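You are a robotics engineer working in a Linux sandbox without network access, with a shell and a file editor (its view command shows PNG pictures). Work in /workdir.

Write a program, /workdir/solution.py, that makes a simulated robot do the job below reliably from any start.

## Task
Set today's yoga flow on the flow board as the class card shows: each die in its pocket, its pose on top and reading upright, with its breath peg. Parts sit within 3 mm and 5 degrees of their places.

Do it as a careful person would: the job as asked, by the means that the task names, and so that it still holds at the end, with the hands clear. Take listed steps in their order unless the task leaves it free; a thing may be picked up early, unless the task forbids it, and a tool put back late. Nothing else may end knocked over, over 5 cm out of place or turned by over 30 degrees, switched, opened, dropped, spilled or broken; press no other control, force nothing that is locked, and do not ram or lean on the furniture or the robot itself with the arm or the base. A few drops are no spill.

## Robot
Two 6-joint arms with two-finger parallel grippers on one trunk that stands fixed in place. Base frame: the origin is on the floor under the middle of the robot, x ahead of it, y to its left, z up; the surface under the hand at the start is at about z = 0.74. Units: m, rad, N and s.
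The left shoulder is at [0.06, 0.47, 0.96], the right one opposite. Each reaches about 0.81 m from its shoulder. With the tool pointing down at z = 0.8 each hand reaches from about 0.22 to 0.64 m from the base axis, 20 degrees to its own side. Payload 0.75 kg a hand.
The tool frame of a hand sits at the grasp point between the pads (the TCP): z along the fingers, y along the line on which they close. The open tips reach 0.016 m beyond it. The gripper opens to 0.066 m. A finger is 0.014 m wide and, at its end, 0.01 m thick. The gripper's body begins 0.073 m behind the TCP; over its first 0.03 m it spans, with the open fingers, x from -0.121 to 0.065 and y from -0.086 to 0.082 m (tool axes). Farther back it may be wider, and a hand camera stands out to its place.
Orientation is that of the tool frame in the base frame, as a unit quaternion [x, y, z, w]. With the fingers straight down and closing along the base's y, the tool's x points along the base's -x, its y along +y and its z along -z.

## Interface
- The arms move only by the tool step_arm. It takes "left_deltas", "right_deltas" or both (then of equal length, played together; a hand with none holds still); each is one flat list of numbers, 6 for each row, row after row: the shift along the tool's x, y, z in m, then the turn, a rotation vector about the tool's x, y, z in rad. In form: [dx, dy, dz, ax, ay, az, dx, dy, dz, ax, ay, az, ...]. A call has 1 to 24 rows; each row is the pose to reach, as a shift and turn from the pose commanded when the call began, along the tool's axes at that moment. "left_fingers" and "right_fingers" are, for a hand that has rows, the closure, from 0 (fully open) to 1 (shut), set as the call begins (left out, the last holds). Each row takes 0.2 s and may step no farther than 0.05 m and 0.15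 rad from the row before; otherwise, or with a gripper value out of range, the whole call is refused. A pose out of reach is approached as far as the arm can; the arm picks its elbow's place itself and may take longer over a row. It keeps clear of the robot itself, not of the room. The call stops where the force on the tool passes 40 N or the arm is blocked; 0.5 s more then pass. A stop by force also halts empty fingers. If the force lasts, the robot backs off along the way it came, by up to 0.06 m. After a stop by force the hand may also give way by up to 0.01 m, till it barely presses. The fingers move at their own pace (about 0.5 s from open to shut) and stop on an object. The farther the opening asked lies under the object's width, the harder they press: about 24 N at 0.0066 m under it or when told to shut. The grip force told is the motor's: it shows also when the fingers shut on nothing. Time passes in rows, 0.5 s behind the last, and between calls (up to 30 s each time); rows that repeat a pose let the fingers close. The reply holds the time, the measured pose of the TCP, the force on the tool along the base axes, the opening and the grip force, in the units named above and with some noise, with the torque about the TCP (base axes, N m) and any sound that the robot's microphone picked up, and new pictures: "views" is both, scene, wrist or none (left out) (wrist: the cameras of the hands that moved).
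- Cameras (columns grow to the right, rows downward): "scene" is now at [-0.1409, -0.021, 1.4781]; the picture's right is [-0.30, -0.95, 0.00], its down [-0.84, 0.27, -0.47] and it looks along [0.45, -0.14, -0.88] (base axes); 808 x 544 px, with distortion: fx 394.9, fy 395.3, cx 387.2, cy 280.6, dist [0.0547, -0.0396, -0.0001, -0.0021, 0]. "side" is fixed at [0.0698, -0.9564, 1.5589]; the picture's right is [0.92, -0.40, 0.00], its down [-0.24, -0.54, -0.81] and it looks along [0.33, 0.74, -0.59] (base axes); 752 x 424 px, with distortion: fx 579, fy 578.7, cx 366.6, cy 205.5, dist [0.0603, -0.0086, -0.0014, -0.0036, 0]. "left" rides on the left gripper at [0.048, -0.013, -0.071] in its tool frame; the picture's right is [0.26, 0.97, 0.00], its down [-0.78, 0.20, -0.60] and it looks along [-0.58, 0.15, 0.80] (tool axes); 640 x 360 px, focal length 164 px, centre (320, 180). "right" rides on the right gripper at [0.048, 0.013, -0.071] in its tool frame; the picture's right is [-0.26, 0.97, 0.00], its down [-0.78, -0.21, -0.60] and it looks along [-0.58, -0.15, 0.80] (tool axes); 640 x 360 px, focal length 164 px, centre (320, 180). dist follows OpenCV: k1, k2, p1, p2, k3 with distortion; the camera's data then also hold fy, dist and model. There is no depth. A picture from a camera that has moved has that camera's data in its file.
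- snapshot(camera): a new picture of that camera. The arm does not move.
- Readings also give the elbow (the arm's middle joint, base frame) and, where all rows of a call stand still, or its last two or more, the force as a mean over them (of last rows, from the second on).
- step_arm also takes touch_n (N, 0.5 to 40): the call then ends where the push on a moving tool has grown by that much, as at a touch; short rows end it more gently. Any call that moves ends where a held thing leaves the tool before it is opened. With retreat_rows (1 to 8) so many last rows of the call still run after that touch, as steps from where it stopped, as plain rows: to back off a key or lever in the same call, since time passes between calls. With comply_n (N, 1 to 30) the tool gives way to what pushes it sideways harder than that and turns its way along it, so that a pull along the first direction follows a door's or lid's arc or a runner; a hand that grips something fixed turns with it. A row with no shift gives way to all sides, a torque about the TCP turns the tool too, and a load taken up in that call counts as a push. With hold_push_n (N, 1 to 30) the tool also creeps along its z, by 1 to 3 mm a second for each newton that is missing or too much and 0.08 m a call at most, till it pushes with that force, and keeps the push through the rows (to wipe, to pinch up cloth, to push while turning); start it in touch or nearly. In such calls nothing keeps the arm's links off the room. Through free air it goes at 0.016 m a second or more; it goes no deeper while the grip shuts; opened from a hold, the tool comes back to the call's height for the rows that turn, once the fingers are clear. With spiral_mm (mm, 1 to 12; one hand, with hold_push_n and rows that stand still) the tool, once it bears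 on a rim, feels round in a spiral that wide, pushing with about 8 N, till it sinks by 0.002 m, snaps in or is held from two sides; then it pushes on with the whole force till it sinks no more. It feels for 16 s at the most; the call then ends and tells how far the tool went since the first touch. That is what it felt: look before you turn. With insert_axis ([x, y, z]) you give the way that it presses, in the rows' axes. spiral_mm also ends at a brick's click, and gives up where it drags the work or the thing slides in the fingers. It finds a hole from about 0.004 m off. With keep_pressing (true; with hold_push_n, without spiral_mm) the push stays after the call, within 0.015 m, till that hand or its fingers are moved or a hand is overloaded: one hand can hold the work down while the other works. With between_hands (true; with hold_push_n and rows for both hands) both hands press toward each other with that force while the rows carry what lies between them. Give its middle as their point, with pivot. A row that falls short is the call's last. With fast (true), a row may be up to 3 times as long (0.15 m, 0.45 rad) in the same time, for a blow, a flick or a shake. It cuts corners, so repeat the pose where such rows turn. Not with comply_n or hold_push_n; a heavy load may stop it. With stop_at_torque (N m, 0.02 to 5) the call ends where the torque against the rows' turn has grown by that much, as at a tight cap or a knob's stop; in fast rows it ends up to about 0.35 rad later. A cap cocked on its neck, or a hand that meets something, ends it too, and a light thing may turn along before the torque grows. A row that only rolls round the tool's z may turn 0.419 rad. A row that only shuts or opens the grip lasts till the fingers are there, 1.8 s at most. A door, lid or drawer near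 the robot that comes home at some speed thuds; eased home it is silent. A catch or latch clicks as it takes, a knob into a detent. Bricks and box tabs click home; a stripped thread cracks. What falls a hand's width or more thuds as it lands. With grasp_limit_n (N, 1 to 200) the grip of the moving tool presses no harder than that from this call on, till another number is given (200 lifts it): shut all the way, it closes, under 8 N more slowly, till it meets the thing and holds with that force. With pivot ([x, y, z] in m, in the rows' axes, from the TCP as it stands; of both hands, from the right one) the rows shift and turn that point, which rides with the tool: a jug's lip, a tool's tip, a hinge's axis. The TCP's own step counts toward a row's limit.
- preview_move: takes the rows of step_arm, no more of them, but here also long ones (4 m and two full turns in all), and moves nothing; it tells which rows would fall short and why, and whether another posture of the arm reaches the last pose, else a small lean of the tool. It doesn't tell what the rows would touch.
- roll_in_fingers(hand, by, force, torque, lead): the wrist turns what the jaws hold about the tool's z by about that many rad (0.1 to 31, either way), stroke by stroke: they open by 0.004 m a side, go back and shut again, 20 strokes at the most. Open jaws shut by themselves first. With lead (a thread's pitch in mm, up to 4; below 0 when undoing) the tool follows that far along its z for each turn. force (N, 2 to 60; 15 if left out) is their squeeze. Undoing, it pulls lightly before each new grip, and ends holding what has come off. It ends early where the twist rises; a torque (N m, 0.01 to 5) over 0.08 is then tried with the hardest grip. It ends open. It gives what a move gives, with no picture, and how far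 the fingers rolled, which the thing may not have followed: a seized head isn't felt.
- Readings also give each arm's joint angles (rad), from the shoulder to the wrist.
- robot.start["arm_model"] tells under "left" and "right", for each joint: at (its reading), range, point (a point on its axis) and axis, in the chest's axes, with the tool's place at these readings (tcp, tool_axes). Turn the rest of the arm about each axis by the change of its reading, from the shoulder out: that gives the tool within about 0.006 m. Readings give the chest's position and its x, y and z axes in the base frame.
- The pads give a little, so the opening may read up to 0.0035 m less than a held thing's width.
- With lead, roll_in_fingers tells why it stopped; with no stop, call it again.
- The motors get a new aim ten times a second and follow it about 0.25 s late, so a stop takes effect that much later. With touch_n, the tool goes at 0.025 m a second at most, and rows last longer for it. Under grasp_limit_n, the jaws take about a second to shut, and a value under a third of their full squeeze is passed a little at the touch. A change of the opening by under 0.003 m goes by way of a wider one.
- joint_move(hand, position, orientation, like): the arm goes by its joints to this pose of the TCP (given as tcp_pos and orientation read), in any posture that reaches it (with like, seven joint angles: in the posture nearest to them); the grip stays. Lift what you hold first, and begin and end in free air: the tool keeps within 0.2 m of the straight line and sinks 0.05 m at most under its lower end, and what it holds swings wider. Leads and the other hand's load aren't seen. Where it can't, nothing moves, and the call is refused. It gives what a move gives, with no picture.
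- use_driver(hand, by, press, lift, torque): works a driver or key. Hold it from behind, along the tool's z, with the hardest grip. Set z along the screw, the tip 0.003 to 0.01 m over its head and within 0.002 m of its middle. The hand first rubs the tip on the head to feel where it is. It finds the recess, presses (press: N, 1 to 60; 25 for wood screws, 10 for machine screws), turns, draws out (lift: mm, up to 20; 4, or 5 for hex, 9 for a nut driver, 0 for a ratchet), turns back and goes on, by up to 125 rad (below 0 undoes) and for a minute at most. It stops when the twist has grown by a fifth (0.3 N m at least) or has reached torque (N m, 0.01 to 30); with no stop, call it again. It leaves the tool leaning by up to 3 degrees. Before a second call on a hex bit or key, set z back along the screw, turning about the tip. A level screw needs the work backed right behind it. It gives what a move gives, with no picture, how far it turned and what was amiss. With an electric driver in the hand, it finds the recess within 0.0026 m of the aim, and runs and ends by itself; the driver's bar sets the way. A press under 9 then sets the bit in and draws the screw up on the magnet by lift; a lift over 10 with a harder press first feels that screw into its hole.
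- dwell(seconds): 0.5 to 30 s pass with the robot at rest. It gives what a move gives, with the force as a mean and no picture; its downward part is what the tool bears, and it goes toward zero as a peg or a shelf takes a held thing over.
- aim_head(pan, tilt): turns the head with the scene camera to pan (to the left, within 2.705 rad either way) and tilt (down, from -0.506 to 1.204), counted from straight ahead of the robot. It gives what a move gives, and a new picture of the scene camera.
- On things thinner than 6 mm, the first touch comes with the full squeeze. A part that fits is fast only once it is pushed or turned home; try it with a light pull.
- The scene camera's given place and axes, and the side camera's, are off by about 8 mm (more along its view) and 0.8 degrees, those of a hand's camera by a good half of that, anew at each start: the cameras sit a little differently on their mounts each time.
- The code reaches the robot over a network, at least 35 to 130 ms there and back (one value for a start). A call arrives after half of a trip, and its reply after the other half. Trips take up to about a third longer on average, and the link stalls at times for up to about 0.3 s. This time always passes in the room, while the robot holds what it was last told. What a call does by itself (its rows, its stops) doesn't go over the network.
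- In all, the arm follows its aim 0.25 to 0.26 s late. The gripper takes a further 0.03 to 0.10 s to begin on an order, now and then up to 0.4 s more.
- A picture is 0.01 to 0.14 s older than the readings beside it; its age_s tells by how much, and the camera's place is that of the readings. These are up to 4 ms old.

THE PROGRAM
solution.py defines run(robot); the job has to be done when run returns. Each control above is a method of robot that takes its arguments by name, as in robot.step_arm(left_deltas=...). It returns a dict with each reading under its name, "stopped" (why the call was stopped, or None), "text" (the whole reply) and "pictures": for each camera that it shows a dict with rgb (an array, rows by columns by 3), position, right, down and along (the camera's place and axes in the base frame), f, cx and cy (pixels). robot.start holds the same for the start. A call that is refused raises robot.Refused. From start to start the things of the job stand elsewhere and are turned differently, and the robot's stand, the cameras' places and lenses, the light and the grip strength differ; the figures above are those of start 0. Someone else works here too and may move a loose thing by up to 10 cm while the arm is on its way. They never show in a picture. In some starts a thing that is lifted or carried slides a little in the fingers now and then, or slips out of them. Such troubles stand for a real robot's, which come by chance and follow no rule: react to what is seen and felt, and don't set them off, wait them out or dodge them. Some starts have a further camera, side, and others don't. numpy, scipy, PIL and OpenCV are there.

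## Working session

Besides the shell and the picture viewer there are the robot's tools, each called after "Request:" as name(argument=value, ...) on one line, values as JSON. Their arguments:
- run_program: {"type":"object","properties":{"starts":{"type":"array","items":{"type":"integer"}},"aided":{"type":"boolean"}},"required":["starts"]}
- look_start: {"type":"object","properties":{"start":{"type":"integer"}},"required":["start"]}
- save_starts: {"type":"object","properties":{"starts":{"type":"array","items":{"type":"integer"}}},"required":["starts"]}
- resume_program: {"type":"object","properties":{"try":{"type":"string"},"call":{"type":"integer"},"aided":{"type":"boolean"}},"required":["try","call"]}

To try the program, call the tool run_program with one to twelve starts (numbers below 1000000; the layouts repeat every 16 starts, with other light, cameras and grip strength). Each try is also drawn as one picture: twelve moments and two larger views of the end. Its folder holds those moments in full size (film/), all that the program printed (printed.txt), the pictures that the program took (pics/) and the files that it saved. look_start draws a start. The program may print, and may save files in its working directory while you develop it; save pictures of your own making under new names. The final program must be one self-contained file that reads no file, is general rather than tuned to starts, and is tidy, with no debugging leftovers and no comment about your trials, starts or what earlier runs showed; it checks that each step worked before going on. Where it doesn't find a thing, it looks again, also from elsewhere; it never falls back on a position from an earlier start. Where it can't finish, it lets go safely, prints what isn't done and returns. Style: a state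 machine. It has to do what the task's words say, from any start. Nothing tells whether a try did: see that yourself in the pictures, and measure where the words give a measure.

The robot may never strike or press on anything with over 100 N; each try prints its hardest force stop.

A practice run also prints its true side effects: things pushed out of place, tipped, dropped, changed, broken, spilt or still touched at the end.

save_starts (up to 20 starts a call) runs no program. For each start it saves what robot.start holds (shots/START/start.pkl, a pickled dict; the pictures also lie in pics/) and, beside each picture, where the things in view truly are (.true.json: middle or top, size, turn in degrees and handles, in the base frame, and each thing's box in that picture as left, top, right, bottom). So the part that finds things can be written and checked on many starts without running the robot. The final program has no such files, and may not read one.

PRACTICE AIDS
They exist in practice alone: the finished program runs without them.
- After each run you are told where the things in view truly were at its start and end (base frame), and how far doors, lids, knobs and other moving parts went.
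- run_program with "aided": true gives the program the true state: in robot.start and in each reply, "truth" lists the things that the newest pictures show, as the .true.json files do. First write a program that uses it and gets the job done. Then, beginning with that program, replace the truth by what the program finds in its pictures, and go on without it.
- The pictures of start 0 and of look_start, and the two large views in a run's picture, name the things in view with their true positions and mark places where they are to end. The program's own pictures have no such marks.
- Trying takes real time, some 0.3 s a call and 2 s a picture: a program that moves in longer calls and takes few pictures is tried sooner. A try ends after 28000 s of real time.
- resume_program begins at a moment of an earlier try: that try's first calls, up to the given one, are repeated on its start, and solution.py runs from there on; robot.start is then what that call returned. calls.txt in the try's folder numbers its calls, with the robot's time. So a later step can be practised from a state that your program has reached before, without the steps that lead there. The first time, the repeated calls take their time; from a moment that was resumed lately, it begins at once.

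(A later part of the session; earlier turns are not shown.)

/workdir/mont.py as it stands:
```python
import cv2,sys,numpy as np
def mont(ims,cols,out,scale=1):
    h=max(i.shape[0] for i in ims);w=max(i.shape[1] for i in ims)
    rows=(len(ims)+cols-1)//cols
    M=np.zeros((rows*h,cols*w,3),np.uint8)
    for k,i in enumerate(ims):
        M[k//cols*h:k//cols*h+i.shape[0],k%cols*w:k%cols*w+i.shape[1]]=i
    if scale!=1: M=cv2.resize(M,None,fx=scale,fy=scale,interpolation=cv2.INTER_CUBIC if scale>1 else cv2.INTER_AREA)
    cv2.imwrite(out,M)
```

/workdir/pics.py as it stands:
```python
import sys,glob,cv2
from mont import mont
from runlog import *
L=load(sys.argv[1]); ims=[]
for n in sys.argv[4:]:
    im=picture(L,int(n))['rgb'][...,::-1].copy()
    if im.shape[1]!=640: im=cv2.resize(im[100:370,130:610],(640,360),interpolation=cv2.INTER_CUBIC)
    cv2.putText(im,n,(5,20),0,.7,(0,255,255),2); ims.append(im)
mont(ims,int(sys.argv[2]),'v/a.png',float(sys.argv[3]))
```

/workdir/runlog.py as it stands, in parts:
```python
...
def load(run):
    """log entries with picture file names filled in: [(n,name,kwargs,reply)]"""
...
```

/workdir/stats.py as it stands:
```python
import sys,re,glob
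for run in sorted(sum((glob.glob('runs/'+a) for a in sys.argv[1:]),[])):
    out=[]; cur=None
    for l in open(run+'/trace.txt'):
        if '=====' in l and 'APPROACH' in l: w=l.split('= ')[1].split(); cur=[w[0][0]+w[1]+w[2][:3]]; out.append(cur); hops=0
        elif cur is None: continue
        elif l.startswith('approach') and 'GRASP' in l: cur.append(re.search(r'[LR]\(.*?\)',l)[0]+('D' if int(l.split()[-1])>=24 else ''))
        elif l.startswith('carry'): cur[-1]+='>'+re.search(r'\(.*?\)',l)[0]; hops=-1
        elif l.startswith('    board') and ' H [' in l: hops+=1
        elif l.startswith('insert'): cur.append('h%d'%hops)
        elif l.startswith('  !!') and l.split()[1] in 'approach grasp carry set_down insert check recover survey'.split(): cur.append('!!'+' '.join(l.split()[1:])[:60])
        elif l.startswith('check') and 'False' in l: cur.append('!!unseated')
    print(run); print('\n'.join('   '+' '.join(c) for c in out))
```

```bash
cd /workdir && cat src/see.py
```

```text
# ---------------------------------------------------------------- dice

# A face's frame holds its right, its up and its normal. Opposite faces show the same pose.
FACES = [np.eye(3), rx(np.pi)] + [rz(k * np.pi / 2) @ np.roll(np.eye(3), 1, 0) for k in range(4)]
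FACE_POSE = (0, 0, 1, 2, 1, 2)
TURNS = [np.round(rz(k * np.pi / 2) @ face.T) for face in FACES for k in range(4)]
DIE_CREASES = box_creases(np.full(3, DIE_HALF - DIE_ROUND), 0.003)
DIE_CORNERS = grid(*[(-DIE_HALF, DIE_HALF)] * 3)
FACE_CELLS = grid(*[np.linspace(-0.017, 0.017, 24)] * 2)


def printed(name, xy, blur):
    """Ink of a pose at points of its face, blurred by so many metres."""
    cell = 2 * DIE_HALF / FONT.shape[1]
    face = cv2.GaussianBlur(FONT[POSES.index(name)], (0, 0), blur / cell)
    return sample(face, (xy * [1, -1] + DIE_HALF) / cell - 0.5)


def stroke_edges(name):
    """Points on the outline of a pose's figure, with the direction into the ink."""
    xy = grid(np.arange(-0.018, 0.018, 0.0002), np.arange(-0.006, 0.018, 0.0002))
    xy = xy[np.abs(printed(name, xy, 0.0005) - 0.5) < 0.04]
    xy = xy[np.unique(np.round(xy / 0.0025), axis=0, return_index=True)[1]]
    slope = [printed(name, xy + d, 0.0008) - printed(name, xy - d, 0.0008) for d in 0.0004 * np.eye(2)]
    return np.c_[xy, np.full(len(xy), DIE_HALF)], unit(np.c_[slope[0], slope[1], np.zeros(len(xy))])


STROKES = {name: stroke_edges(name) for name in POSES}


def ink_level(rgb, colour):
    return -rgb[..., :2].mean(-1) if colour == "yellow" else rgb.min(-1)


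def normalised(rows, floor=1e-6):
    rows = rows - rows.mean(-1, keepdims=True)
    return rows / np.sqrt((rows ** 2).sum(-1, keepdims=True) + floor ** 2 * rows.shape[-1])


def facing(T, least):
    """The faces of a die at pose T (camera frame) that show, with the cosine of their slant."""
    eye = inv(T)[:3, 3]
    slants = [unit(eye - DIE_HALF * face[:, 2]) @ face[:, 2] for face in FACES]
    return [(k, slant) for k, slant in enumerate(slants) if slant > least]


def ink_score(view, T, colour, mask):
    """How well the faces in view show the poses that this die would show there, up to 1."""
    total = weights = 0.0
    for k, slant in facing(T, 0.15):
        uv = view.pixels(apply(T, np.c_[FACE_CELLS, np.full(len(FACE_CELLS), DIE_HALF)] @ FACES[k].T))
        free = view.clear(uv, mask)
        if free.mean() > 0.3:
            blur = max(0.0006, 0.7 * T[2, 3] / view.f[0] / np.sqrt(slant))
            wanted = printed(DICE[colour][FACE_POSE[k]], FACE_CELLS[free], blur)
            weight = free.mean() * slant ** 1.5
            total += weight * normalised(wanted) @ normalised(ink_level(sample(view.rgb, uv[free]), colour), 0.02 * GREY)
            weights += weight
    return total / (weights + 0.02)


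def die_matches(view, colour, mask):
    def match(T, reach):
        outline = rounded_outline(DIE_CREASES, DIE_ROUND, inv(T)[:3, 3])
        if colour == "black":
            found = [weighted(bright_edges(view, T, *outline, reach, mask, 0.06), 0.5)]
        else:
            found = [colour_edges(view, T, *outline, reach, mask, colour)]
        for k, _ in facing(T, 0.3) if T[2, 3] < 0.0016 * view.f[0] else []:
            X, into = (part @ FACES[k].T for part in STROKES[DICE[colour][FACE_POSE[k]]])
            bright = -into if colour == "yellow" else into
            found.append(bright_edges(view, T, X, np.cross(into, FACES[k][:, 2]), bright, reach, mask, 0.05))
        return joined(*found)
    return match


def die_guesses(view, colour, height, allowed, count):
    """Poses of a die whose top face, at that height, matches the picture best."""
    cell = 0.002
    xs, ys = (np.arange(low, high, cell) for low, high in WORK_AREA.T)
    points = grid(xs, ys, [height]).reshape(len(xs), len(ys), 3)
    Y = apply(inv(view.T), points)
    uv = view.pixels(Y)
    shown = view.clear(uv) & (Y[..., 2] > 0.02) & (view.T[2, 3] - height > 0.25 * np.linalg.norm(Y, axis=-1))
    rgb = sample(view.rgb, uv)
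    level = ink_level(rgb, colour)
    if colour == "black":
        ink = cv2.dilate(level, np.ones((13, 13), np.uint8))
        own = ramp(rgb.max(-1), 0.72 * ink, 0.55 * ink) * ramp(rgb.max(-1) - level, 0.22 * ink, 0.12 * ink)
    else:
        own = sample(view.colour(colour), uv)
    gate = cv2.blur(own * shown, (17, 17), borderType=cv2.BORDER_CONSTANT) * allowed(points)
    places = np.argwhere(gate[9:-9, 9:-9] > 0.25) + 9
    disc = grid(*[np.arange(-9, 10)] * 2)
    disc = disc[np.linalg.norm(disc, axis=1) < 9.3]
    patches = normalised(level[tuple(np.moveaxis(places[:, None] + disc, -1, 0))], 0.04 * GREY)
    if not len(places):
        return []
    blur = max(0.001, 0.8 * np.median(Y[..., 2][tuple(places.T)]) / view.f[0])
    turns = [rz(yaw) @ FACES[k].T for k in (0, 2, 3) for yaw in np.arange(48) * np.pi / 24]
    wanted = [printed(name, np.concatenate([disc * cell @ rz(yaw)[:2, :2] for yaw in np.arange(48) * np.pi / 24]), blur)
              for name in DICE[colour]]
    scores = patches @ normalised(np.reshape(wanted, (len(turns), -1))).T * ramp(gate[tuple(places.T)], 0.1, 0.45)[:, None]
    guesses = []
    for _ in range(count):
        i, k = np.unravel_index(scores.argmax(), scores.shape)
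        if scores[i, k] > 0.35:
            guesses.append((scores[i, k], pose(turns[k], points[tuple(places[i])] - DIE_HALF * UP)))
        scores[np.abs(places - places[i]).max(1) < 3] = 0
    return guesses


def resting_belief(view, shift, turn):
    return belief(shift, turn, view.T[:3, :3].T)


def find_die(view, colour, levels):
    """The die's pose in the base frame and its score. `levels` are heights it may rest on, each with where that holds."""
    best = (0.0, None)
    for floor, allowed in levels:
        for _, W in die_guesses(view, colour, floor + 2 * DIE_HALF, allowed, 3):
            T = inv(view.T) @ W
            loose = 1 if floor == TABLE else 3
            prior = resting_belief(view, (0.006, 0.006, 0.002 * loose), (0.02 * loose, 0.02 * loose, 0.15))
            fit = fit_pose(view, T, die_matches(view, colour, view.blocked), (3, 3, 2, 2), prior, T[:3, 3])
            score, k = max((ink_score(view, fit.T @ pose(turn), colour, view.blocked), k) for k, turn in enumerate(TURNS))
            score *= ramp(fit.support, 0.2, 0.6)
            if score > best[0]:
                best = (score, view.T @ fit.T @ pose(TURNS[k]))
    return best


# ---------------------------------------------------------------- pegs

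RING = np.array([rz(a)[:, 0] for a in np.arange(28) * np.pi / 14])
HEAD_CORNERS = np.concatenate([RING * r + z * UP for r, z in (
    (HEAD_RADIUS, HEAD_ROUND - HEAD_HALF), (HEAD_RADIUS, HEAD_HALF - HEAD_ROUND),
    (HEAD_RADIUS - HEAD_ROUND, -HEAD_HALF), (HEAD_RADIUS - HEAD_ROUND, HEAD_HALF))])
STEM_CORNERS = np.concatenate([RING * STEM_RADIUS + z * UP for z in (-HEAD_HALF, STEM_END)])


def cylinder_outline(radius, low, high, rounding, eye):
    """Outline of an upright cylinder with rounded rims, seen from `eye`."""
    core = radius - rounding
    ends = np.repeat([[0, 0, -1.0], [0, 0, 1.0]], len(RING), 0)
    ring = np.tile(RING, (2, 1))
    parts = [rounded_outline((ring * core + np.where(ends < 0, low + rounding, high - rounding) * UP, ring, ends), rounding, eye)]
    if np.hypot(*eye[:2]) > 1.5 * radius:
        heights = np.linspace(low + rounding, high - rounding, 10)[1:-1, None] * UP
        for side in (-1, 1):
            n = rz(heading(eye) + side * np.arccos(radius / np.hypot(*eye[:2])))[:, 0]
            parts.append((n * radius + heights, np.tile(UP, (8, 1)), np.tile(n, (8, 1))))
    return joined(*parts)


def peg_matches(view, colour, mask):
    def match(T, reach):
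        outline = cylinder_outline(HEAD_RADIUS, -HEAD_HALF, HEAD_HALF, HEAD_ROUND, inv(T)[:3, 3])
        return colour_edges(view, T, *outline, reach, mask, colour)
    return match


def head_surface():
    """Points on a peg's head, with their normals and the area that each stands for."""
    side = [(n * HEAD_RADIUS + z * UP, n, [1.0] * 3) for n in RING for z in np.linspace(-0.007, 0.007, 5)]
    ends = [(n * r + s * HEAD_HALF * UP, s * UP, [r / 0.008] * 3) for n in RING for r in (0.003, 0.005, 0.007) for s in (-1, 1)]
    X, n, area = np.moveaxis(np.array(side + ends), 1, 0)
    return X, n, area[:, 0]


HEAD_SURFACE = head_surface()


def peg_masks(view, T):
    """The pixels of a peg's head and of as much of its stem as shows."""
    head, stem = (view.draw(np.zeros_like(view.blocked), apply(T, corners)) for corners in (HEAD_CORNERS, STEM_CORNERS))
    return (head & ~stem, stem) if inv(T)[2, 3] < -HEAD_HALF else (head, stem & ~head)


def lit_from_above(view, T, mask):
    """Correlation of a head's brightness with how far its surface faces up."""
    X, n, area = HEAD_SURFACE
    uv = view.pixels(apply(T, X))
    weight = area * np.maximum((unit(inv(T)[:3, 3] - X) * n).sum(1), 0) * view.clear(uv, mask) + 1e-9
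    level = np.log(sample(view.rgb, uv).max(-1) + 10)
    spread = np.cov(level, np.maximum(n @ (view.T @ T)[2, :3], 0), aweights=weight)
    return spread[0, 1] / np.sqrt((spread[0, 0] + 0.002) * (spread[1, 1] + 0.002))


def peg_score(view, T, colour, own):
    """How well a peg at this pose covers its patch `own` and no more, with a little for its stem and its shading."""
    head, stem = peg_masks(view, T)
    left, top, w, h = cv2.boundingRect(head | stem)
    if w * h == 0:
        return 0.0
    shading = lit_from_above(view, T, view.blocked | stem)
    reach = 1 + int(0.003 * view.f[0] / T[2, 3])
    window = np.s_[max(0, top - reach):top + h + reach, max(0, left - reach):left + w + reach]
    head, stem, free, own = head[window], stem[window], view.blocked[window] == 0, own[window]
    near = (cv2.dilate(head, np.ones((2 * reach + 1,) * 2, np.uint8)) > 0) & free
    overlap = (own * head)[near].sum() / (np.maximum(own, head)[near].sum() + 0.15 * (head > free).sum() + 1)
    wood = (view.colour("wood")[window] - own)[(stem > 0) & free]
    return overlap * (0.9 + 0.3 * shading + 0.3 * (wood - 0.4).sum() / (len(wood) + 0.05 * head.sum() + 1))


def peg_attitudes(floor):
    """The ways a peg can rest, each with its handicap: on its stem, seated, on its head or on its side."""
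    yield np.eye(3), floor - STEM_END, 0.0
    if floor == BOARD_TOP:
        yield np.eye(3), floor + HEAD_HALF, 0.0
    yield rx(np.pi), floor + HEAD_HALF, 0.2
    for yaw in np.arange(6) * np.pi / 6:
        yield rz(yaw) @ ry(np.pi / 2), floor + HEAD_RADIUS, 0.12


def solid_patches(view, colour):
    """The pixels of that colour, with the gleams inside them filled in."""
    own = cv2.morphologyEx((view.colour(colour) > 0.45).astype(np.uint8), cv2.MORPH_CLOSE, np.ones((3, 3), np.uint8))
    outlines, _ = cv2.findContours(own, cv2.RETR_EXTERNAL, cv2.CHAIN_APPROX_SIMPLE)
    return cv2.drawContours(own, outlines, -1, 1, -1) & (view.blocked == 0)


def patch_middles(own):
    """Middles of the patches, each with its inner radius in pixels and the size of the whole patch."""
    _, labels, stats, _ = cv2.connectedComponentsWithStats(own)
    depth = cv2.GaussianBlur(cv2.distanceTransform(np.pad(own, 1), cv2.DIST_L2, 5)[1:-1, 1:-1], (0, 0), 1)
    for _ in range(40):
        _, radius, _, (u, v) = cv2.minMaxLoc(depth)
        if radius < 1.2:
            return
        radius, area, middle = radius + 0.8, stats[labels[v, u], cv2.CC_STAT_AREA], np.array([u, v])
        patch = np.argwhere(labels == labels[v, u])[:, ::-1]
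        for _ in range(3):
            middle = patch[np.linalg.norm(patch - middle, axis=1) < 1.5 * radius].mean(0)
        yield middle, radius, area
        cv2.circle(depth, tuple(middle.round().astype(int).tolist()), int(1.7 * radius + 1), 0, -1)
        depth[v, u] = 0
        if area > 40 * radius ** 2 or radius > 45:
            depth[labels == labels[v, u]] = 0


def on_table(view, p):
    """Whether bare table shows round this place, as it does not round a pattern on the floor."""
    uv = view.project(np.concatenate([RING * r for r in (0.022, 0.032)]) + p)
    return sample(view.colour("grey"), uv[view.clear(uv)]).sum() > 0.3 * view.clear(uv).sum()


def find_pegs(view, colour, levels, farthest):
    """Scores and poses (base frame) of the pegs of that colour, the best first."""
    own, pegs = solid_patches(view, colour), []
    for uv, radius, area in patch_middles(own):
        best = (0.0, None)
        for floor, allowed in levels:
            for R, height, handicap in peg_attitudes(floor):
                W = pose(R, view.on_plane(uv, height))
                T = inv(view.T) @ W
                size = HEAD_RADIUS * view.f[0] / T[2, 3]
                if not (0.4 < radius / size < 1.9 and area < 25 * size ** 2 and np.linalg.norm(T[:3, 3]) < farthest
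                        and allowed(W[:3, 3]) and (floor > TABLE or on_table(view, W[:3, 3]))):
                    continue
                prior = resting_belief(view, (0.006, 0.006, 0.003), (0.02, 0.02, 0.3))
                reach = int(np.clip(0.4 * size, 2, 7))
                fit = fit_pose(view, T, peg_matches(view, colour, view.blocked), (reach + 1, reach, 2, 2), prior, T[:3, 3])
                for T in [fit.T, fit.T @ pose(rx(np.pi))] if abs(R[2, 2]) < 0.5 else [fit.T]:
                    W = view.T @ T
                    score = peg_score(view, T, colour, own) * (0.7 + 0.3 * fit.support) - handicap - ((W[2, 3] - height) / 0.025) ** 2
                    if score > best[0]:
                        best = (score, W)
        if best[0] > 0.4:
            pegs.append(best)
    kept = []
    for score, W in sorted(pegs, key=lambda peg: -peg[0]):
        if all(np.linalg.norm(W[:2, 3] - other[:2, 3]) > 0.016 for _, other in kept):
            kept.append((score, W))
    return kept


# ---------------------------------------------------------------- things seen again

def refit(view, T, match, prior, shakes):
    """The fit from near pose T; if that is poor, the best of the fits from T shaken in these ways."""
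    def fit_from(start):
        return fit_pose(view, start, match, (9, 6, 4, 3, 2, 2), prior, T[:3, 3], T)

    fit = fit_from(T)
    if fit.support < 0.7:
        fit = max([fit] + [fit_from(pose(rot(x[3:]) @ T[:3, :3], T[:3, 3] + x[:3])) for x in shakes], key=lambda fit: fit.count)
    return fit


def sight_die(view, T, colour, prior, shakes):
    """Score and pose (camera frame) of a die that is believed to be near T."""
    fit = refit(view, T, die_matches(view, colour, view.blocked), prior, shakes)
    score, k = max((ink_score(view, fit.T @ pose(turn), colour, view.blocked) - 0.04 * (k > 0), k) for k, turn in enumerate(TURNS))
    if k > 0:
        fit = refit(view, fit.T @ pose(TURNS[k]), die_matches(view, colour, view.blocked), prior, [])
    return score * ramp(fit.support, 0.2, 0.6), fit.T


def held_peg_matches(view, colour):
    """Near by, the stem shows too, and an end of the head that is seen at a slant gleams and loses its colour."""
    def match(T, reach):
        eye = inv(T)[:3, 3]
        head = cylinder_outline(HEAD_RADIUS, -HEAD_HALF, HEAD_HALF, HEAD_ROUND, eye)
        gleams = (head[2][:, 2] * np.sign(eye[2]) > 0.3) & (abs(unit(eye)[2]) < 0.65)
        found = [colour_edges(view, T, *(part[~gleams] for part in head), reach, view.blocked, colour)]
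        if reach <= 4:
            stem = cylinder_outline(STEM_RADIUS, STEM_END, -HEAD_HALF, 0.001, eye)
            behind_head = view.draw(view.blocked.copy(), apply(T, HEAD_CORNERS * 1.08))
            found += [any_edges(view, T, *stem, reach, behind_head),
                      weighted(any_edges(view, T, *(part[gleams] for part in head), reach, view.blocked), 0.6)]
        return joined(*found)
    return match


def sight_peg(view, T, colour, prior, shakes):
    fit = refit(view, T, held_peg_matches(view, colour), prior, shakes)
    return peg_score(view, fit.T, colour, solid_patches(view, colour)) * ramp(fit.support, 0.1, 0.45), fit.T


def set_board_matches(view, dice, others):
    """Matches of the board and of the dice in its pockets; `others` are corners (base frame) of what hides some of it."""
    def hidden_by(bodies, mask):
        mask = mask.copy()
        for corners in bodies:
            view.draw(mask, corners)
        return cv2.dilate(mask, np.ones((3, 3), np.uint8))

    behind_others = hidden_by([apply(inv(view.T), corners) for corners in others], view.blocked)

    def match(T, reach):
        found = [board_matches(view, hidden_by([apply(T @ P, DIE_CORNERS) for _, P in dice], behind_others))(T, reach)]
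        for colour, P in dice:
            X, uv, n, w = die_matches(view, colour, behind_others)(T @ P, reach)
            found.append((apply(P, X), uv, n, 0.15 * w))
        return joined(*found)
    return match


def likely_turns(view, T, pivot, span):
    """The board's pose turned about the pivot in the ways that best put wood inside its outline and none outside."""
    X, along, outward = rounded_outline(BOARD_CREASES, BOARD_ROUND, inv(T)[:3, 3])
    _, n, ahead = image_normals(view, T, X, along, outward)
    wood = cv2.GaussianBlur(view.colour("wood"), (0, 0), 2)

    def score(T):
        uv = view.pixels(apply(T, X))
        return ((sample(wood, uv - 5 * n) - sample(wood, uv + 5 * n)) * (ahead & view.clear(uv))).sum()

    turned = [pose(p=pivot) @ pose(rot(w)) @ pose(p=-pivot) @ T for w in grid(*[np.linspace(-span, span, 7)] * 3)]
    return sorted(turned, key=score)[-5:]
```

```bash
cd /workdir && cat > t45.py <<'E'
from dev import *
L=load('014_start29')
for n,name,k,r in L:
    if 514<=n<=528 and not isinstance(r,str):
        if 'left_tcp_pos' in r:
            q=np.delete(r['left_joint angles'],2)
            print(n,name,{a:(len(b)//6 if 'deltas' in a else b) for a,b in k.items() if a not in('position','orientation','like')},r['left_tcp_pos'],q.round(2).tolist(),'F',r['left_force'],r['left_moment'],'elb',r['left_elbow'],r.get('stopped'))
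            if r.get('stopped'): print(r['text'][:700])
        else: print(n,name)
E
python3 t45.py; grep -n "#51[0-9]\|#52[0-9]\|STOP" runs/014_start29/trace.txt | cut -c1-220
```

```text
514 step_arm {'views': 'none', 'left_deltas': 6} [0.3252, 0.25, 0.7727] [1.04, 0.82, 1.67, -0.62, 1.49, 2.73] F [-1.3, 2.2, 2.0] [-0.01, 0.08, 0.05] elb [0.1923, 0.2475, 1.1214] None
515 step_arm {'views': 'none', 'left_deltas': 5, 'left_fingers': 1.0} [0.3254, 0.2496, 0.7722] [1.04, 0.82, 1.66, -0.62, 1.49, 2.74] F [-1.2, 1.9, 4.2] [0.01, 0.09, 0.05] elb [0.1916, 0.2482, 1.1208] None
516 step_arm {'views': 'none', 'left_deltas': 4} [0.325, 0.2502, 0.8222] [1.04, 0.7, 1.69, -0.62, 1.57, 2.69] F [1.3, -1.8, -2.3] [-0.06, -0.06, -0.02] elb [0.1825, 0.2655, 1.1501] None
517 snapshot
518 step_arm {'views': 'none', 'left_deltas': 24} [0.3312, 0.3172, 0.8213] [0.83, 0.45, 1.99, -0.53, 1.24, 0.22] F [0.9, -1.9, -2.9] [0.02, -0.02, 0.03] elb [0.1824, 0.332, 1.2062] None
519 step_arm {'views': 'none', 'left_deltas': 7} [0.3282, 0.3361, 0.8203] [0.76, 0.38, 2.08, -0.51, 1.14, -0.54] F [1.5, -1.4, -2.2] [0.05, -0.02, -0.01] elb [0.1797, 0.3565, 1.2173] None
520 snapshot
521 step_arm {'views': 'none', 'left_deltas': 7} [0.3342, 0.3371, 0.8093] [0.76, 0.41, 2.08, -0.55, 1.11, -0.49] F [-0.7, 0.4, 1.4] [-0.03, 0.02, 0.05] elb [0.1891, 0.3496, 1.21] stopped in row 7 (left hand): the force on the tool passed its limit at 50 N (the readings are from after the stop); the commanded pose is now the measured one
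t: 909.6
left_tcp_pos: [0.3342, 0.3371, 0.8093]
left_orientation: [0.691, 0.656, 0.238, -0.189]
left_force: [-0.7, 0.4, 1.4]
left_moment: [-0.03, 0.02, 0.05]
left_width: 0.0244
left_gripper_force: 2.6
left_joint angles: [0.764, 0.414, 0.0, 2.075, -0.552, 1.112, -0.494]
left_elbow: [0.1891, 0.3496, 1.21]
right_tcp_pos: [0.2463, -0.5726, 1.0548]
right_orientation: [0.028, 0.999, -0.023, -0.021]
right_force: [-0.2, 0.0, -0.5]
right_moment: [-0.04, -0.02, 0.0]
right_width: 0.066
right_gripper_force: 0.1
right_joint angles: [-0.447, -0.473, 0.0, 2.046, -0.059, 1.59, -0.391]
right_elbow: [-0.0147, -0.436, 1.2522]
left joints allow a turn about the tool's z of: [2.443, -3.491]
chest position: [0.00
522 joint_move {'hand': 'left'} [0.3338, 0.338, 0.8289] [0.76, 0.36, 2.07, -0.54, 1.17, -0.52] F [0.4, 0.4, -1.5] [-0.05, -0.04, -0.02] elb [0.1789, 0.3581, 1.22] None
523 step_arm {'views': 'none', 'left_deltas': 3} [0.3329, 0.3394, 0.8493] [0.76, 0.31, 2.06, -0.53, 1.22, -0.55] F [-0.2, -0.5, -1.9] [-0.06, -0.04, -0.01] elb [0.1643, 0.366, 1.2256] None
524 step_arm {'views': 'none', 'left_deltas': 22} [0.3286, 0.3577, 0.815] [0.19, 0.43, 1.99, 0.32, 1.24, 0.48] F [-2.5, -0.5, 1.1] [0.01, -0.03, -0.06] elb [0.2353, 0.4353, 1.2097] None
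525 step_arm {'views': 'none', 'left_deltas': 7} [0.3291, 0.3578, 0.7931] [0.18, 0.49, 1.99, 0.34, 1.19, 0.44] F [1.5, -0.3, 5.6] [-0.02, -0.04, -0.05] elb [0.2515, 0.4344, 1.1975] stopped in row 7 (left hand): the force on the tool passed its limit at 52 N (the readings are from after the stop); the commanded pose is now the measured one
t: 919.4
left_tcp_pos: [0.3291, 0.3578, 0.7931]
left_orientation: [-0.223, 0.93, -0.05, -0.288]
left_force: [1.5, -0.3, 5.6]
left_moment: [-0.02, -0.04, -0.05]
left_width: 0.0245
left_gripper_force: 0.1
left_joint angles: [0.18, 0.492, 0.0, 1.991, 0.342, 1.19, 0.436]
left_elbow: [0.2515, 0.4344, 1.1975]
right_tcp_pos: [0.2463, -0.5726, 1.0548]
right_orientation: [0.028, 0.999, -0.023, -0.021]
right_force: [-0.1, 1.2, 0.0]
right_moment: [0.01, 0.0, 0.0]
right_width: 0.066
right_gripper_force: 0.1
right_joint angles: [-0.447, -0.473, 0.0, 2.046, -0.059, 1.59, -0.391]
right_elbow: [-0.0147, -0.436, 1.2522]
left joints allow a turn about the tool's z of: [3.491, -2.618]
chest position: [-0.0, -0
526 joint_move {'hand': 'left'} [0.3284, 0.3581, 0.8121] [0.18, 0.44, 1.99, 0.33, 1.24, 0.46] F [-0.4, 0.2, -1.7] [-0.06, -0.03, 0.0] elb [0.2414, 0.439, 1.2063] None
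527 step_arm {'views': 'none', 'left_deltas': 4, 'left_fingers': 0.4409090909090909} [0.3292, 0.3579, 0.8134] [0.18, 0.44, 1.99, 0.33, 1.24, 0.46] F [1.6, 0.1, -2.3] [-0.06, -0.01, -0.01] elb [0.2395, 0.4398, 1.2069] None
528 step_arm {'views': 'none', 'left_deltas': 5} [0.3286, 0.3588, 0.8618] [0.18, 0.32, 1.97, 0.32, 1.37, 0.51] F [-0.4, 0.1, -1.1] [-0.03, -0.07, 0.04] elb [0.2116, 0.4431, 1.227] None
383:    STOP 480 stopped in row 1 (left hand): the held thing left the tool; the commanded pose is now the measured one
409:survey #511 t=884 ->CHOOSE red yel tea blu blu blu ora board [ 590.7  222.4] -80.5 spots 8
410:choose #511 t=884 ->APPROACH =========== pocket 5 teal at [ 334.2  285.4  759.9]
411:    locate #513 [-0.9 -0.9  0.4] [-0.1  0.   0.3]
412:approach #513 t=894 ->GRASP L(81,55)@[ 332  277  771] hold 13
413:      glide #514 lag [-0.4 -0.2  1.1] z 771.8
414:      glide #516 lag [-0.2  0.2 -0.5] z 820.8
415:    held #517 H [  4.5   0.3  14.1]  s0.81
416:grasp #517 t=899 ->CARRY w 38.9
417:    held #520 H [  4.5   0.2  13.5] d [ 0.  -0.2 -0.6] [ 0.3 -0.6  0.2] s0.82
418:carry #520 t=908 ->SET_DOWN L(-89,-32)@[ 335  359  769]
419:    STOP 521 stopped in row 7 (left hand): the force on the tool passed its limit at 50 N (the readings are from after the stop); the commanded pose is now the measured one
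420:  !! set_down #521 the left arm stopped: stopped in row 7 (left hand): the force on the tool passed its limit at 50 N (the readings are from after the stop); the commanded pose is now the measured one
421:    STOP 525 stopped in row 7 (left hand): the force on the tool passed its limit at 52 N (the readings are from after the stop); the commanded pose is now the measured one
422:  !! recover #525 the left arm stopped: stopped in row 7 (left hand): the force on the tool passed its limit at 52 N (the readings are from after the stop); the commanded pose is now the measured one
423:recover #528 t=923 ->SURVEY 
```

```bash
cd /workdir && cat > t46.py <<'E'
from dev import *
L=load('014_start29')
for n,name,k,r in L:
    if n in (511,513,517,520,531) and not isinstance(r,str):
        print(n,name,[(t['name'][:12],[round(x*1000) for x in t['centre']],round(t.get('tilt',0))) for t in r.get('truth') or []])
for n,name,k,r in L:
    if n in(520,521) and name=='step_arm': print(np.reshape(k['left_deltas'],(-1,6))*1e3); print(r['text'][-900:])
E
python3 t46.py; sed -n 370,408p runs/014_start29/trace.txt | cut -c1-200
```

```text
511 aim_head [('flow board', [576, 202, 753], 0), ('green pose d', [566, 372, 774], 0), ('purple pose ', [577, 305, 774], 0), ('red pose die', [423, 205, 760], 90), ('yellow pose ', [428, 284, 760], 0), ('teal pose di', [322, 266, 760], 90), ('black pose d', [618, 36, 774], 0), ('blue breath ', [510, 364, 770], 0), ('orange breat', [516, -52, 755], 0), ('orange breat', [521, 296, 770], 0), ('blue breath ', [361, 119, 755], 180), ('blue breath ', [638, -59, 755], 0), ('orange breat', [531, 229, 770], 0), ('white petal', [429, 589, 784], 2), ('white petal', [429, 645, 784], 2), ('white petal', [429, 701, 784], 2)]
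513 snapshot [('flow board', [576, 202, 753], 0), ('green pose d', [566, 372, 774], 0), ('purple pose ', [577, 305, 774], 0), ('red pose die', [423, 205, 760], 90), ('yellow pose ', [428, 284, 760], 0), ('teal pose di', [322, 266, 760], 90), ('black pose d', [618, 36, 774], 0), ('blue breath ', [510, 364, 770], 0), ('orange breat', [516, -52, 755], 0), ('orange breat', [521, 296, 770], 0), ('blue breath ', [361, 119, 755], 180), ('blue breath ', [638, -59, 755], 0), ('orange breat', [531, 229, 770], 0), ('peg holder', [395, -50, 750], 0), ('white petal', [429, 589, 784], 2), ('orange sweat', [477, -511, 743], 0)]
517 snapshot [('flow board', [576, 202, 753], 0), ('green pose d', [566, 372, 774], 0), ('purple pose ', [577, 305, 774], 0), ('red pose die', [423, 205, 760], 90), ('yellow pose ', [428, 284, 760], 0), ('teal pose di', [321, 266, 810], 90), ('black pose d', [618, 36, 774], 0), ('blue breath ', [510, 364, 770], 0), ('orange breat', [516, -52, 755], 0), ('orange breat', [521, 296, 770], 0), ('blue breath ', [361, 119, 755], 180), ('blue breath ', [638, -59, 755], 0), ('orange breat', [531, 229, 770], 0), ('peg holder', [395, -50, 750], 0), ('white petal', [429, 589, 784], 2), ('orange sweat', [477, -511, 743], 0)]
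520 snapshot [('flow board', [576, 202, 753], 0), ('green pose d', [566, 372, 774], 0), ('purple pose ', [577, 305, 774], 0), ('red pose die', [423, 205, 760], 90), ('yellow pose ', [428, 284, 760], 0), ('teal pose di', [322, 351, 811], 2), ('black pose d', [618, 36, 774], 0), ('blue breath ', [510, 364, 770], 0), ('orange breat', [516, -52, 755], 0), ('orange breat', [521, 296, 770], 0), ('blue breath ', [361, 119, 755], 180), ('blue breath ', [638, -59, 755], 0), ('orange breat', [531, 229, 770], 0), ('white petal', [429, 589, 784], 2), ('white petal', [429, 645, 784], 2), ('white petal', [514, 617, 784], 2)]
531 aim_head [('flow board', [576, 202, 753], 0), ('green pose d', [566, 372, 774], 0), ('purple pose ', [577, 305, 774], 0), ('red pose die', [423, 205, 760], 90), ('yellow pose ', [428, 284, 760], 0), ('teal pose di', [336, 343, 760], 0), ('black pose d', [618, 36, 774], 0), ('blue breath ', [510, 364, 770], 0), ('orange breat', [516, -52, 755], 0), ('orange breat', [521, 296, 770], 0), ('blue breath ', [361, 119, 755], 180), ('blue breath ', [638, -59, 755], 0), ('orange breat', [531, 229, 770], 0), ('white petal', [429, 589, 784], 2), ('white petal', [429, 645, 784], 2), ('white petal', [429, 701, 784], 2)]
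[[ -5.9  -2.2  12.1   8.9  18.1   4.4]
 [-10.1  -2.4  18.6   9.7  16.2   5.1]
 [-14.5  -2.8  24.9   9.8  14.3   7. ]
 [-18.7  -3.   31.4  10.4  12.1   7.5]
 [-22.4  -3.5  37.1  11.1  12.    8.6]
 [-28.2  -0.1  40.2   4.3   4.1   4.4]
 [-32.1  -0.4  45.8   4.5   3.6   5.2]]
, 1.4]
left_moment: [-0.03, 0.02, 0.05]
left_width: 0.0244
left_gripper_force: 2.6
left_joint angles: [0.764, 0.414, 0.0, 2.075, -0.552, 1.112, -0.494]
left_elbow: [0.1891, 0.3496, 1.21]
right_tcp_pos: [0.2463, -0.5726, 1.0548]
right_orientation: [0.028, 0.999, -0.023, -0.021]
right_force: [-0.2, 0.0, -0.5]
right_moment: [-0.04, -0.02, 0.0]
right_width: 0.066
right_gripper_force: 0.1
right_joint angles: [-0.447, -0.473, 0.0, 2.046, -0.059, 1.59, -0.391]
right_elbow: [-0.0147, -0.436, 1.2522]
left joints allow a turn about the tool's z of: [2.443, -3.491]
chest position: [0.0001, 0.0002, 0.9599]
chest axes: [[1.0, 0.0, 0.0], [0.0, 1.0, -0.0001], [0.0, 0.0001, 1.0]]
head pan, tilt: [0.099, 0.901]
stops so far: 1, the hardest at 50 N
stopped in row 7 (left hand): the force on the tool passed its limit at 50 N (the readings are from after the stop); the commanded pose is now the measured one
survey #468 t=798 ->CHOOSE red yel tea bla blu blu blu ora board [ 590.7  222.4] -80.5 spots 9
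choose #468 t=798 ->APPROACH =========== hole 1 blue at [ 470.   139.8  760.8]
    locate #471 [ 0.6 -0.8  0.3] [-0. -0. 10.]
approach #471 t=811 ->GRASP L(-40,15)@[ 471  139  774] hold 0
      glide #472 lag [ 0.9  0.1  0.3] z 774.4
      glide #474 lag [-0.7  0.8 -1. ] z 823.1
    held #475 H [  3.3   0.3  15.3]  s0.64
grasp #475 t=817 ->CARRY w 16.4
    held #477 H [  3.6   0.4  14.8] d [ 0.3  0.2 -0.5] [ 0.4 -0.3 -0.1] s0.54
carry #477 t=822 ->INSERT L(-20,12)@[ 524  383  792]
    board #477 0.67/182 loc [ 0.2  1.5 -0.2] off [-0.3 -0.8 50.4] [-0.7 -0.2  0. ] F [0.7, 0.1, 0.5] s0.54
    poor sight 0.11
  !! sight_held #479 the blue peg does not sit in the fingers as it should
    STOP 480 stopped in row 1 (left hand): the held thing left the tool; the commanded pose is now the measured one
  !! recover #480 the left arm stopped: stopped in row 1 (left hand): the held thing left the tool; the commanded pose is now the measured one
recover #483 t=831 ->SURVEY 
survey #486 t=837 ->CHOOSE red yel tea bla blu blu blu ora board [ 590.7  222.4] -80.5 spots 9
choose #486 t=837 ->APPROACH =========== pocket 6 black at [ 385.2   68.3  760. ]
    locate #489 [-0.9 -0.3  0.5] [-0.1 -0.1 -0.2]
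approach #489 t=850 ->GRASP L(40,45)@[ 380   64  772] hold 27
      glide #490 lag [-1.4  0.1 -1.4] z 770.7
      glide #492 lag [ 0.8 -0.1 -0.6] z 820.1
    held #493 H [  2.5   0.3  12.6]  s0.88
grasp #493 t=855 ->CARRY w 53.6
    held #495 H [  2.6   0.3  12.7] d [ 0.1 -0.   0.1] [ 0.1  0.3  0.1] s0.85
carry #495 t=861 ->INSERT L(-35,46)@[ 628   61  785]
    board #495 1.00/53 loc [-1.4  0.7 -0.3] off [ 3.2 -0.9 51.2] [ 0.2  0.5  0.2] F [0.2, -0.3, -0.4] s0.85
    board #497 0.86/57 loc [-2.2  1.  -0.5] off [ 4.5 -1.4 24.3] [-0.3 -0.5  0.1] F [0.7, -0.3, -0.1] H [  2.6   0.3  12.7] d [-0.  0. -0.] [-0.1  0.1 -0. ] s0.85
    held #499 H [  2.7   0.3  12.6] d [ 0. -0. -0.] [-0.  -0.1 -0. ] s0.85
    board #499 1.00/53 loc [-1.4  0.8 -0.4] off [  0.4   1.   50.9] [-0.  -0.1  0.3] F [5.0, -4.0, -2.2] s0.85
      glide #500 lag [-0.6  1.3 -2.9] z 802.1
    board #501 0.86/63 loc [-1.2  0.7 -0.8] off [-1.   1.6 17.4] [ 0.2  0.2 -0.4] F [-3.6, 3.7, 1.1] H [  2.8   0.3  12.5] d [ 0.1 -0.  -0.1] [ 0.   0.2  0. ] s0.85
      glide #502 lag [ 0.1  0.3 -1.5] z 790.7
      glide #503 lag [-0.3  0.6 -0.1] z 785.1
    board #504 0.69/36 loc [-1.4  0.8 -0.6] off [ 0.5 -0.3  0.2] [ 0.4  0.   0. ] F [-3.5, 4.8, 1.7] H [  2.8   0.2  12.5] d [ 0.1 -0.  -0.1] [ 0.1  0.2  0.1] s0.63
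insert #506 t=874 ->CHECK 
    locate #507 [ 0.9 -0.7 -0.2] [-0.   0.1 -0.1]
    board #507 1.00/24 loc [-0.3  0.4 -1.1] off [-0.3 -0.2  0.4] [ 0.1  0.1  0.5] F [4.4, -4.3, -2.3] s0.63
check #507 t=874 ->SURVEY True
```

```bash
cd /workdir && python3 stats.py '014_start34' | cut -c1-200; grep -n "poor sight" -B3 -A1 runs/014_start34/trace.txt | cut -c1-200 | head -70
```

```text
runs/014_start34
   h6ora R(-67,30)>(32,26) h12
   p5tea R(72,45)>(-60,-30) R(-59,45)>(1,48)
   h5blu R(-10,30)>(31,26)
   p3red L(-65,-15)>(134,45) L(137,45)>(-88,48) h14
   p2pur !!approach #248 the purple die is not where it was
   p1gre L(23,45) !!grasp #261 the green die does not sit in the fingers as it s
   h1blu L(6,30)>(16,27) h13
   h2ora L(44,30)>(1,27) h12
   p1gre L(-127,45)>(0,-30) L(0,15)>(1,16) h2
   p2pur L(-166,30)>(-88,33) h2
   p4yel L(22,15)>(-75,16) R(-30,45)D>(45,46) !!insert #568 the yellow die does not sit in the fingers as it
   p4yel R(29,45)D>(44,45) !!insert #595 the yellow die does not sit in the fingers as it
   h3ora R(-82,40)>(30,37) L(39,30)>(-15,28) h12
   p4yel R(-15,45)D>(44,46) !!insert #704 the yellow die does not sit in the fingers as it
   p6bla L(-90,15)>(-45,16) L(-135,45) !!grasp #732 the black die does not sit in the fingers as it s
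   p6bla L(14,45)>(-29,-30) R(59,30)>(-1,30) h2
   p4yel R(29,45)D>(43,46) !!insert #816 the yellow die does not sit in the fingers as it
   p4yel R(-17,45)D>(43,46) !!insert #843 the yellow die does not sit in the fingers as it
   p4yel R(89,45)D>(44,46) !!insert #870 the yellow die does not sit in the fingers as it
   p4yel R(-16,45)D>(43,46) !!insert #897 the yellow die does not sit in the fingers as it
   p4yel R(28,45)D>(43,45) !!insert #924 the yellow die does not sit in the fingers as it
   p5tea R(-87,30)>(59,30) R(59,30)>(0,30) h2
   h4blu L(-40,30)>(-45,27) h15
178-approach #257 t=540 ->GRASP L(23,45)@[ 375    2  772] hold 13
179-      glide #258 lag [-0.6  0.9 -0.8] z 771.3
180-      glide #260 lag [-0.2 -0.1 -0.9] z 819.8
181:    poor sight 0.06
182-  !! sight_held #261 the green die does not sit in the fingers as it should
--
389-      glide #565 lag [ 0.5 -0.9 -0.1] z 804.4
390-      glide #566 lag [ 1.3  1.   2.5] z 794.0
391-      glide #567 lag [ 0.5  1.   2.6] z 787.1
392:    poor sight 0.31
393-  !! sight_held #568 the yellow die does not sit in the fingers as it should
--
411-    board #592 0.58/103 loc [-0.9 -0.7  1.2] off [-2.2  0.1 18.2] [-0.3  0.3  0.2] F [-3.3, -2.8, 0.4] H [ 3.  -0.1 13. ] d [-0.2 -0.   0.8] [ 0.4  0.   0.3] s0.49
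412-      glide #593 lag [ 0.3  0.4  2.6] z 795.4
413-      glide #594 lag [-0.5  0.8  0.6] z 786.4
414:    poor sight 0.30
415-  !! sight_held #595 the yellow die does not sit in the fingers as it should
--
489-    board #701 0.54/92 loc [-1.  -0.8  0.5] off [-2.1 -0.7 18.5] [-0.1  0.7 -0.2] F [-4.1, -2.0, 1.8] H [ 3.6 -0.1 11.8] d [-0.1 -0.   0.2] [ 0.1 -0.1  0.3] s0.55
490-      glide #702 lag [-0.3  0.5 -0.6] z 791.2
491-      glide #703 lag [-0.5  0.3  0.8] z 785.5
492:    poor sight 0.31
493-  !! sight_held #704 the yellow die does not sit in the fingers as it should
--
510-approach #728 t=1526 ->GRASP L(-135,45)@[358 -26 772] hold 9
511-      glide #729 lag [-1.2  0.7 -1. ] z 771.2
512-      glide #731 lag [-0.6  0.5 -0.4] z 821.1
513:    poor sight 0.11
514-  !! sight_held #732 the black die does not sit in the fingers as it should
--
568-    board #813 0.55/89 loc [-2.5 -0.2  0.5] off [-0.8 -0.7 19.1] [-0.3  0.4  0. ] F [-4.3, -1.8, 0.9] H [ 2.5 -0.2 12.6] d [-0.2 -0.1  0.7] [ 0.1  0.2  0.7] s0.49
569-      glide #814 lag [ 0.3  0.3  1. ] z 791.9
570-      glide #815 lag [ 0.2  0.1  1.2] z 785.1
571:    poor sight 0.31
572-  !! sight_held #816 the yellow die does not sit in the fingers as it should
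--
590-    board #840 0.55/88 loc [-2.8 -0.2  0.6] off [-1.2 -0.7 18.4] [-0.2  0.3 -0.1] F [-4.3, -2.9, 1.8] H [ 3.  -0.1 11.8] d [-0.1 -0.1  0.2] [ 0.   0.2  0.3] s0.52
591-      glide #841 lag [ 0.1  0.2  0.2] z 791.8
592-      glide #842 lag [ 0.  -0.2  0.4] z 785.0
593:    poor sight 0.31
594-  !! sight_held #843 the yellow die does not sit in the fingers as it should
--
600-approach #855 t=1809 ->GRASP R(89,45)@[ 449   98  772] hold 26
601-      glide #856 lag [-0.7 -0.9 -1.1] z 770.9
602-      glide #858 lag [-0.9 -1.  -1.8] z 820.0
603:    poor sight 0.37
604-    held #859 H [ 2.6 -0.2 12. ]  s0.37
--
613-    board #867 0.54/86 loc [-3.  -0.8  0.4] off [-1.2 -1.2 17.7] [-0.2  0.4 -0.2] F [-3.3, -2.9, 0.3] H [ 2.4 -0.2 13.4] d [-0.2 -0.   0.5] [-0.   0.1  0.3] s0.51
614-      glide #868 lag [ 0.1  0.5  0.5] z 792.7
615-      glide #869 lag [ 0.   0.1  0.3] z 785.5
616:    poor sight 0.28
617-  !! sight_held #870 the yellow die does not sit in the fingers as it should
--
635-    board #894 0.53/88 loc [-3.1 -0.7  0.7] off [-1.2 -1.4 18.1] [-0.3  0.2 -0.1] F [-1.9, -2.6, 0.8] H [ 3.6 -0.1 13.1] d [-0.1 -0.1  0.4] [ 0.1  0.1  0.4] s0.52
636-      glide #895 lag [ 0. -0. -0.] z 792.9
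637-      glide #896 lag [ 0.1 -0.1  0.1] z 786.0
638:    poor sight 0.28
639-  !! sight_held #897 the yellow die does not sit in the fingers as it should
--
657-    board #921 0.57/86 loc [-3.1 -0.6  0.5] off [-1.5  0.1 17.8] [-0.2  0.5  0.1] F [-3.5, -3.3, 0.4] H [ 2.2 -0.2 12.7] d [-0.2 -0.1  0.4] [ 0.2 -0.1  0.5] s0.50
658-      glide #922 lag [-0.2  0.9  0.9] z 792.5
659-      glide #923 lag [-0.1  0.6  0.2] z 784.9
660:    poor sight 0.28
661-  !! sight_held #924 the yellow die does not sit in the fingers as it should
```

```bash
cd /workdir && python3 pics.py 014_start34 3 0.8 257 261 732 560 562 568 592 595 859 2>&1 | tail -1 || true; python3 - <<'E'
from runlog import *
L=load('014_start34')
print([n for n,name,k,r in L if name=='snapshot' and 545<n<600])
E
```

```text
[546, 549, 552, 555, 558, 560, 562, 564, 568, 580, 584, 586, 588, 590, 592, 595]
```

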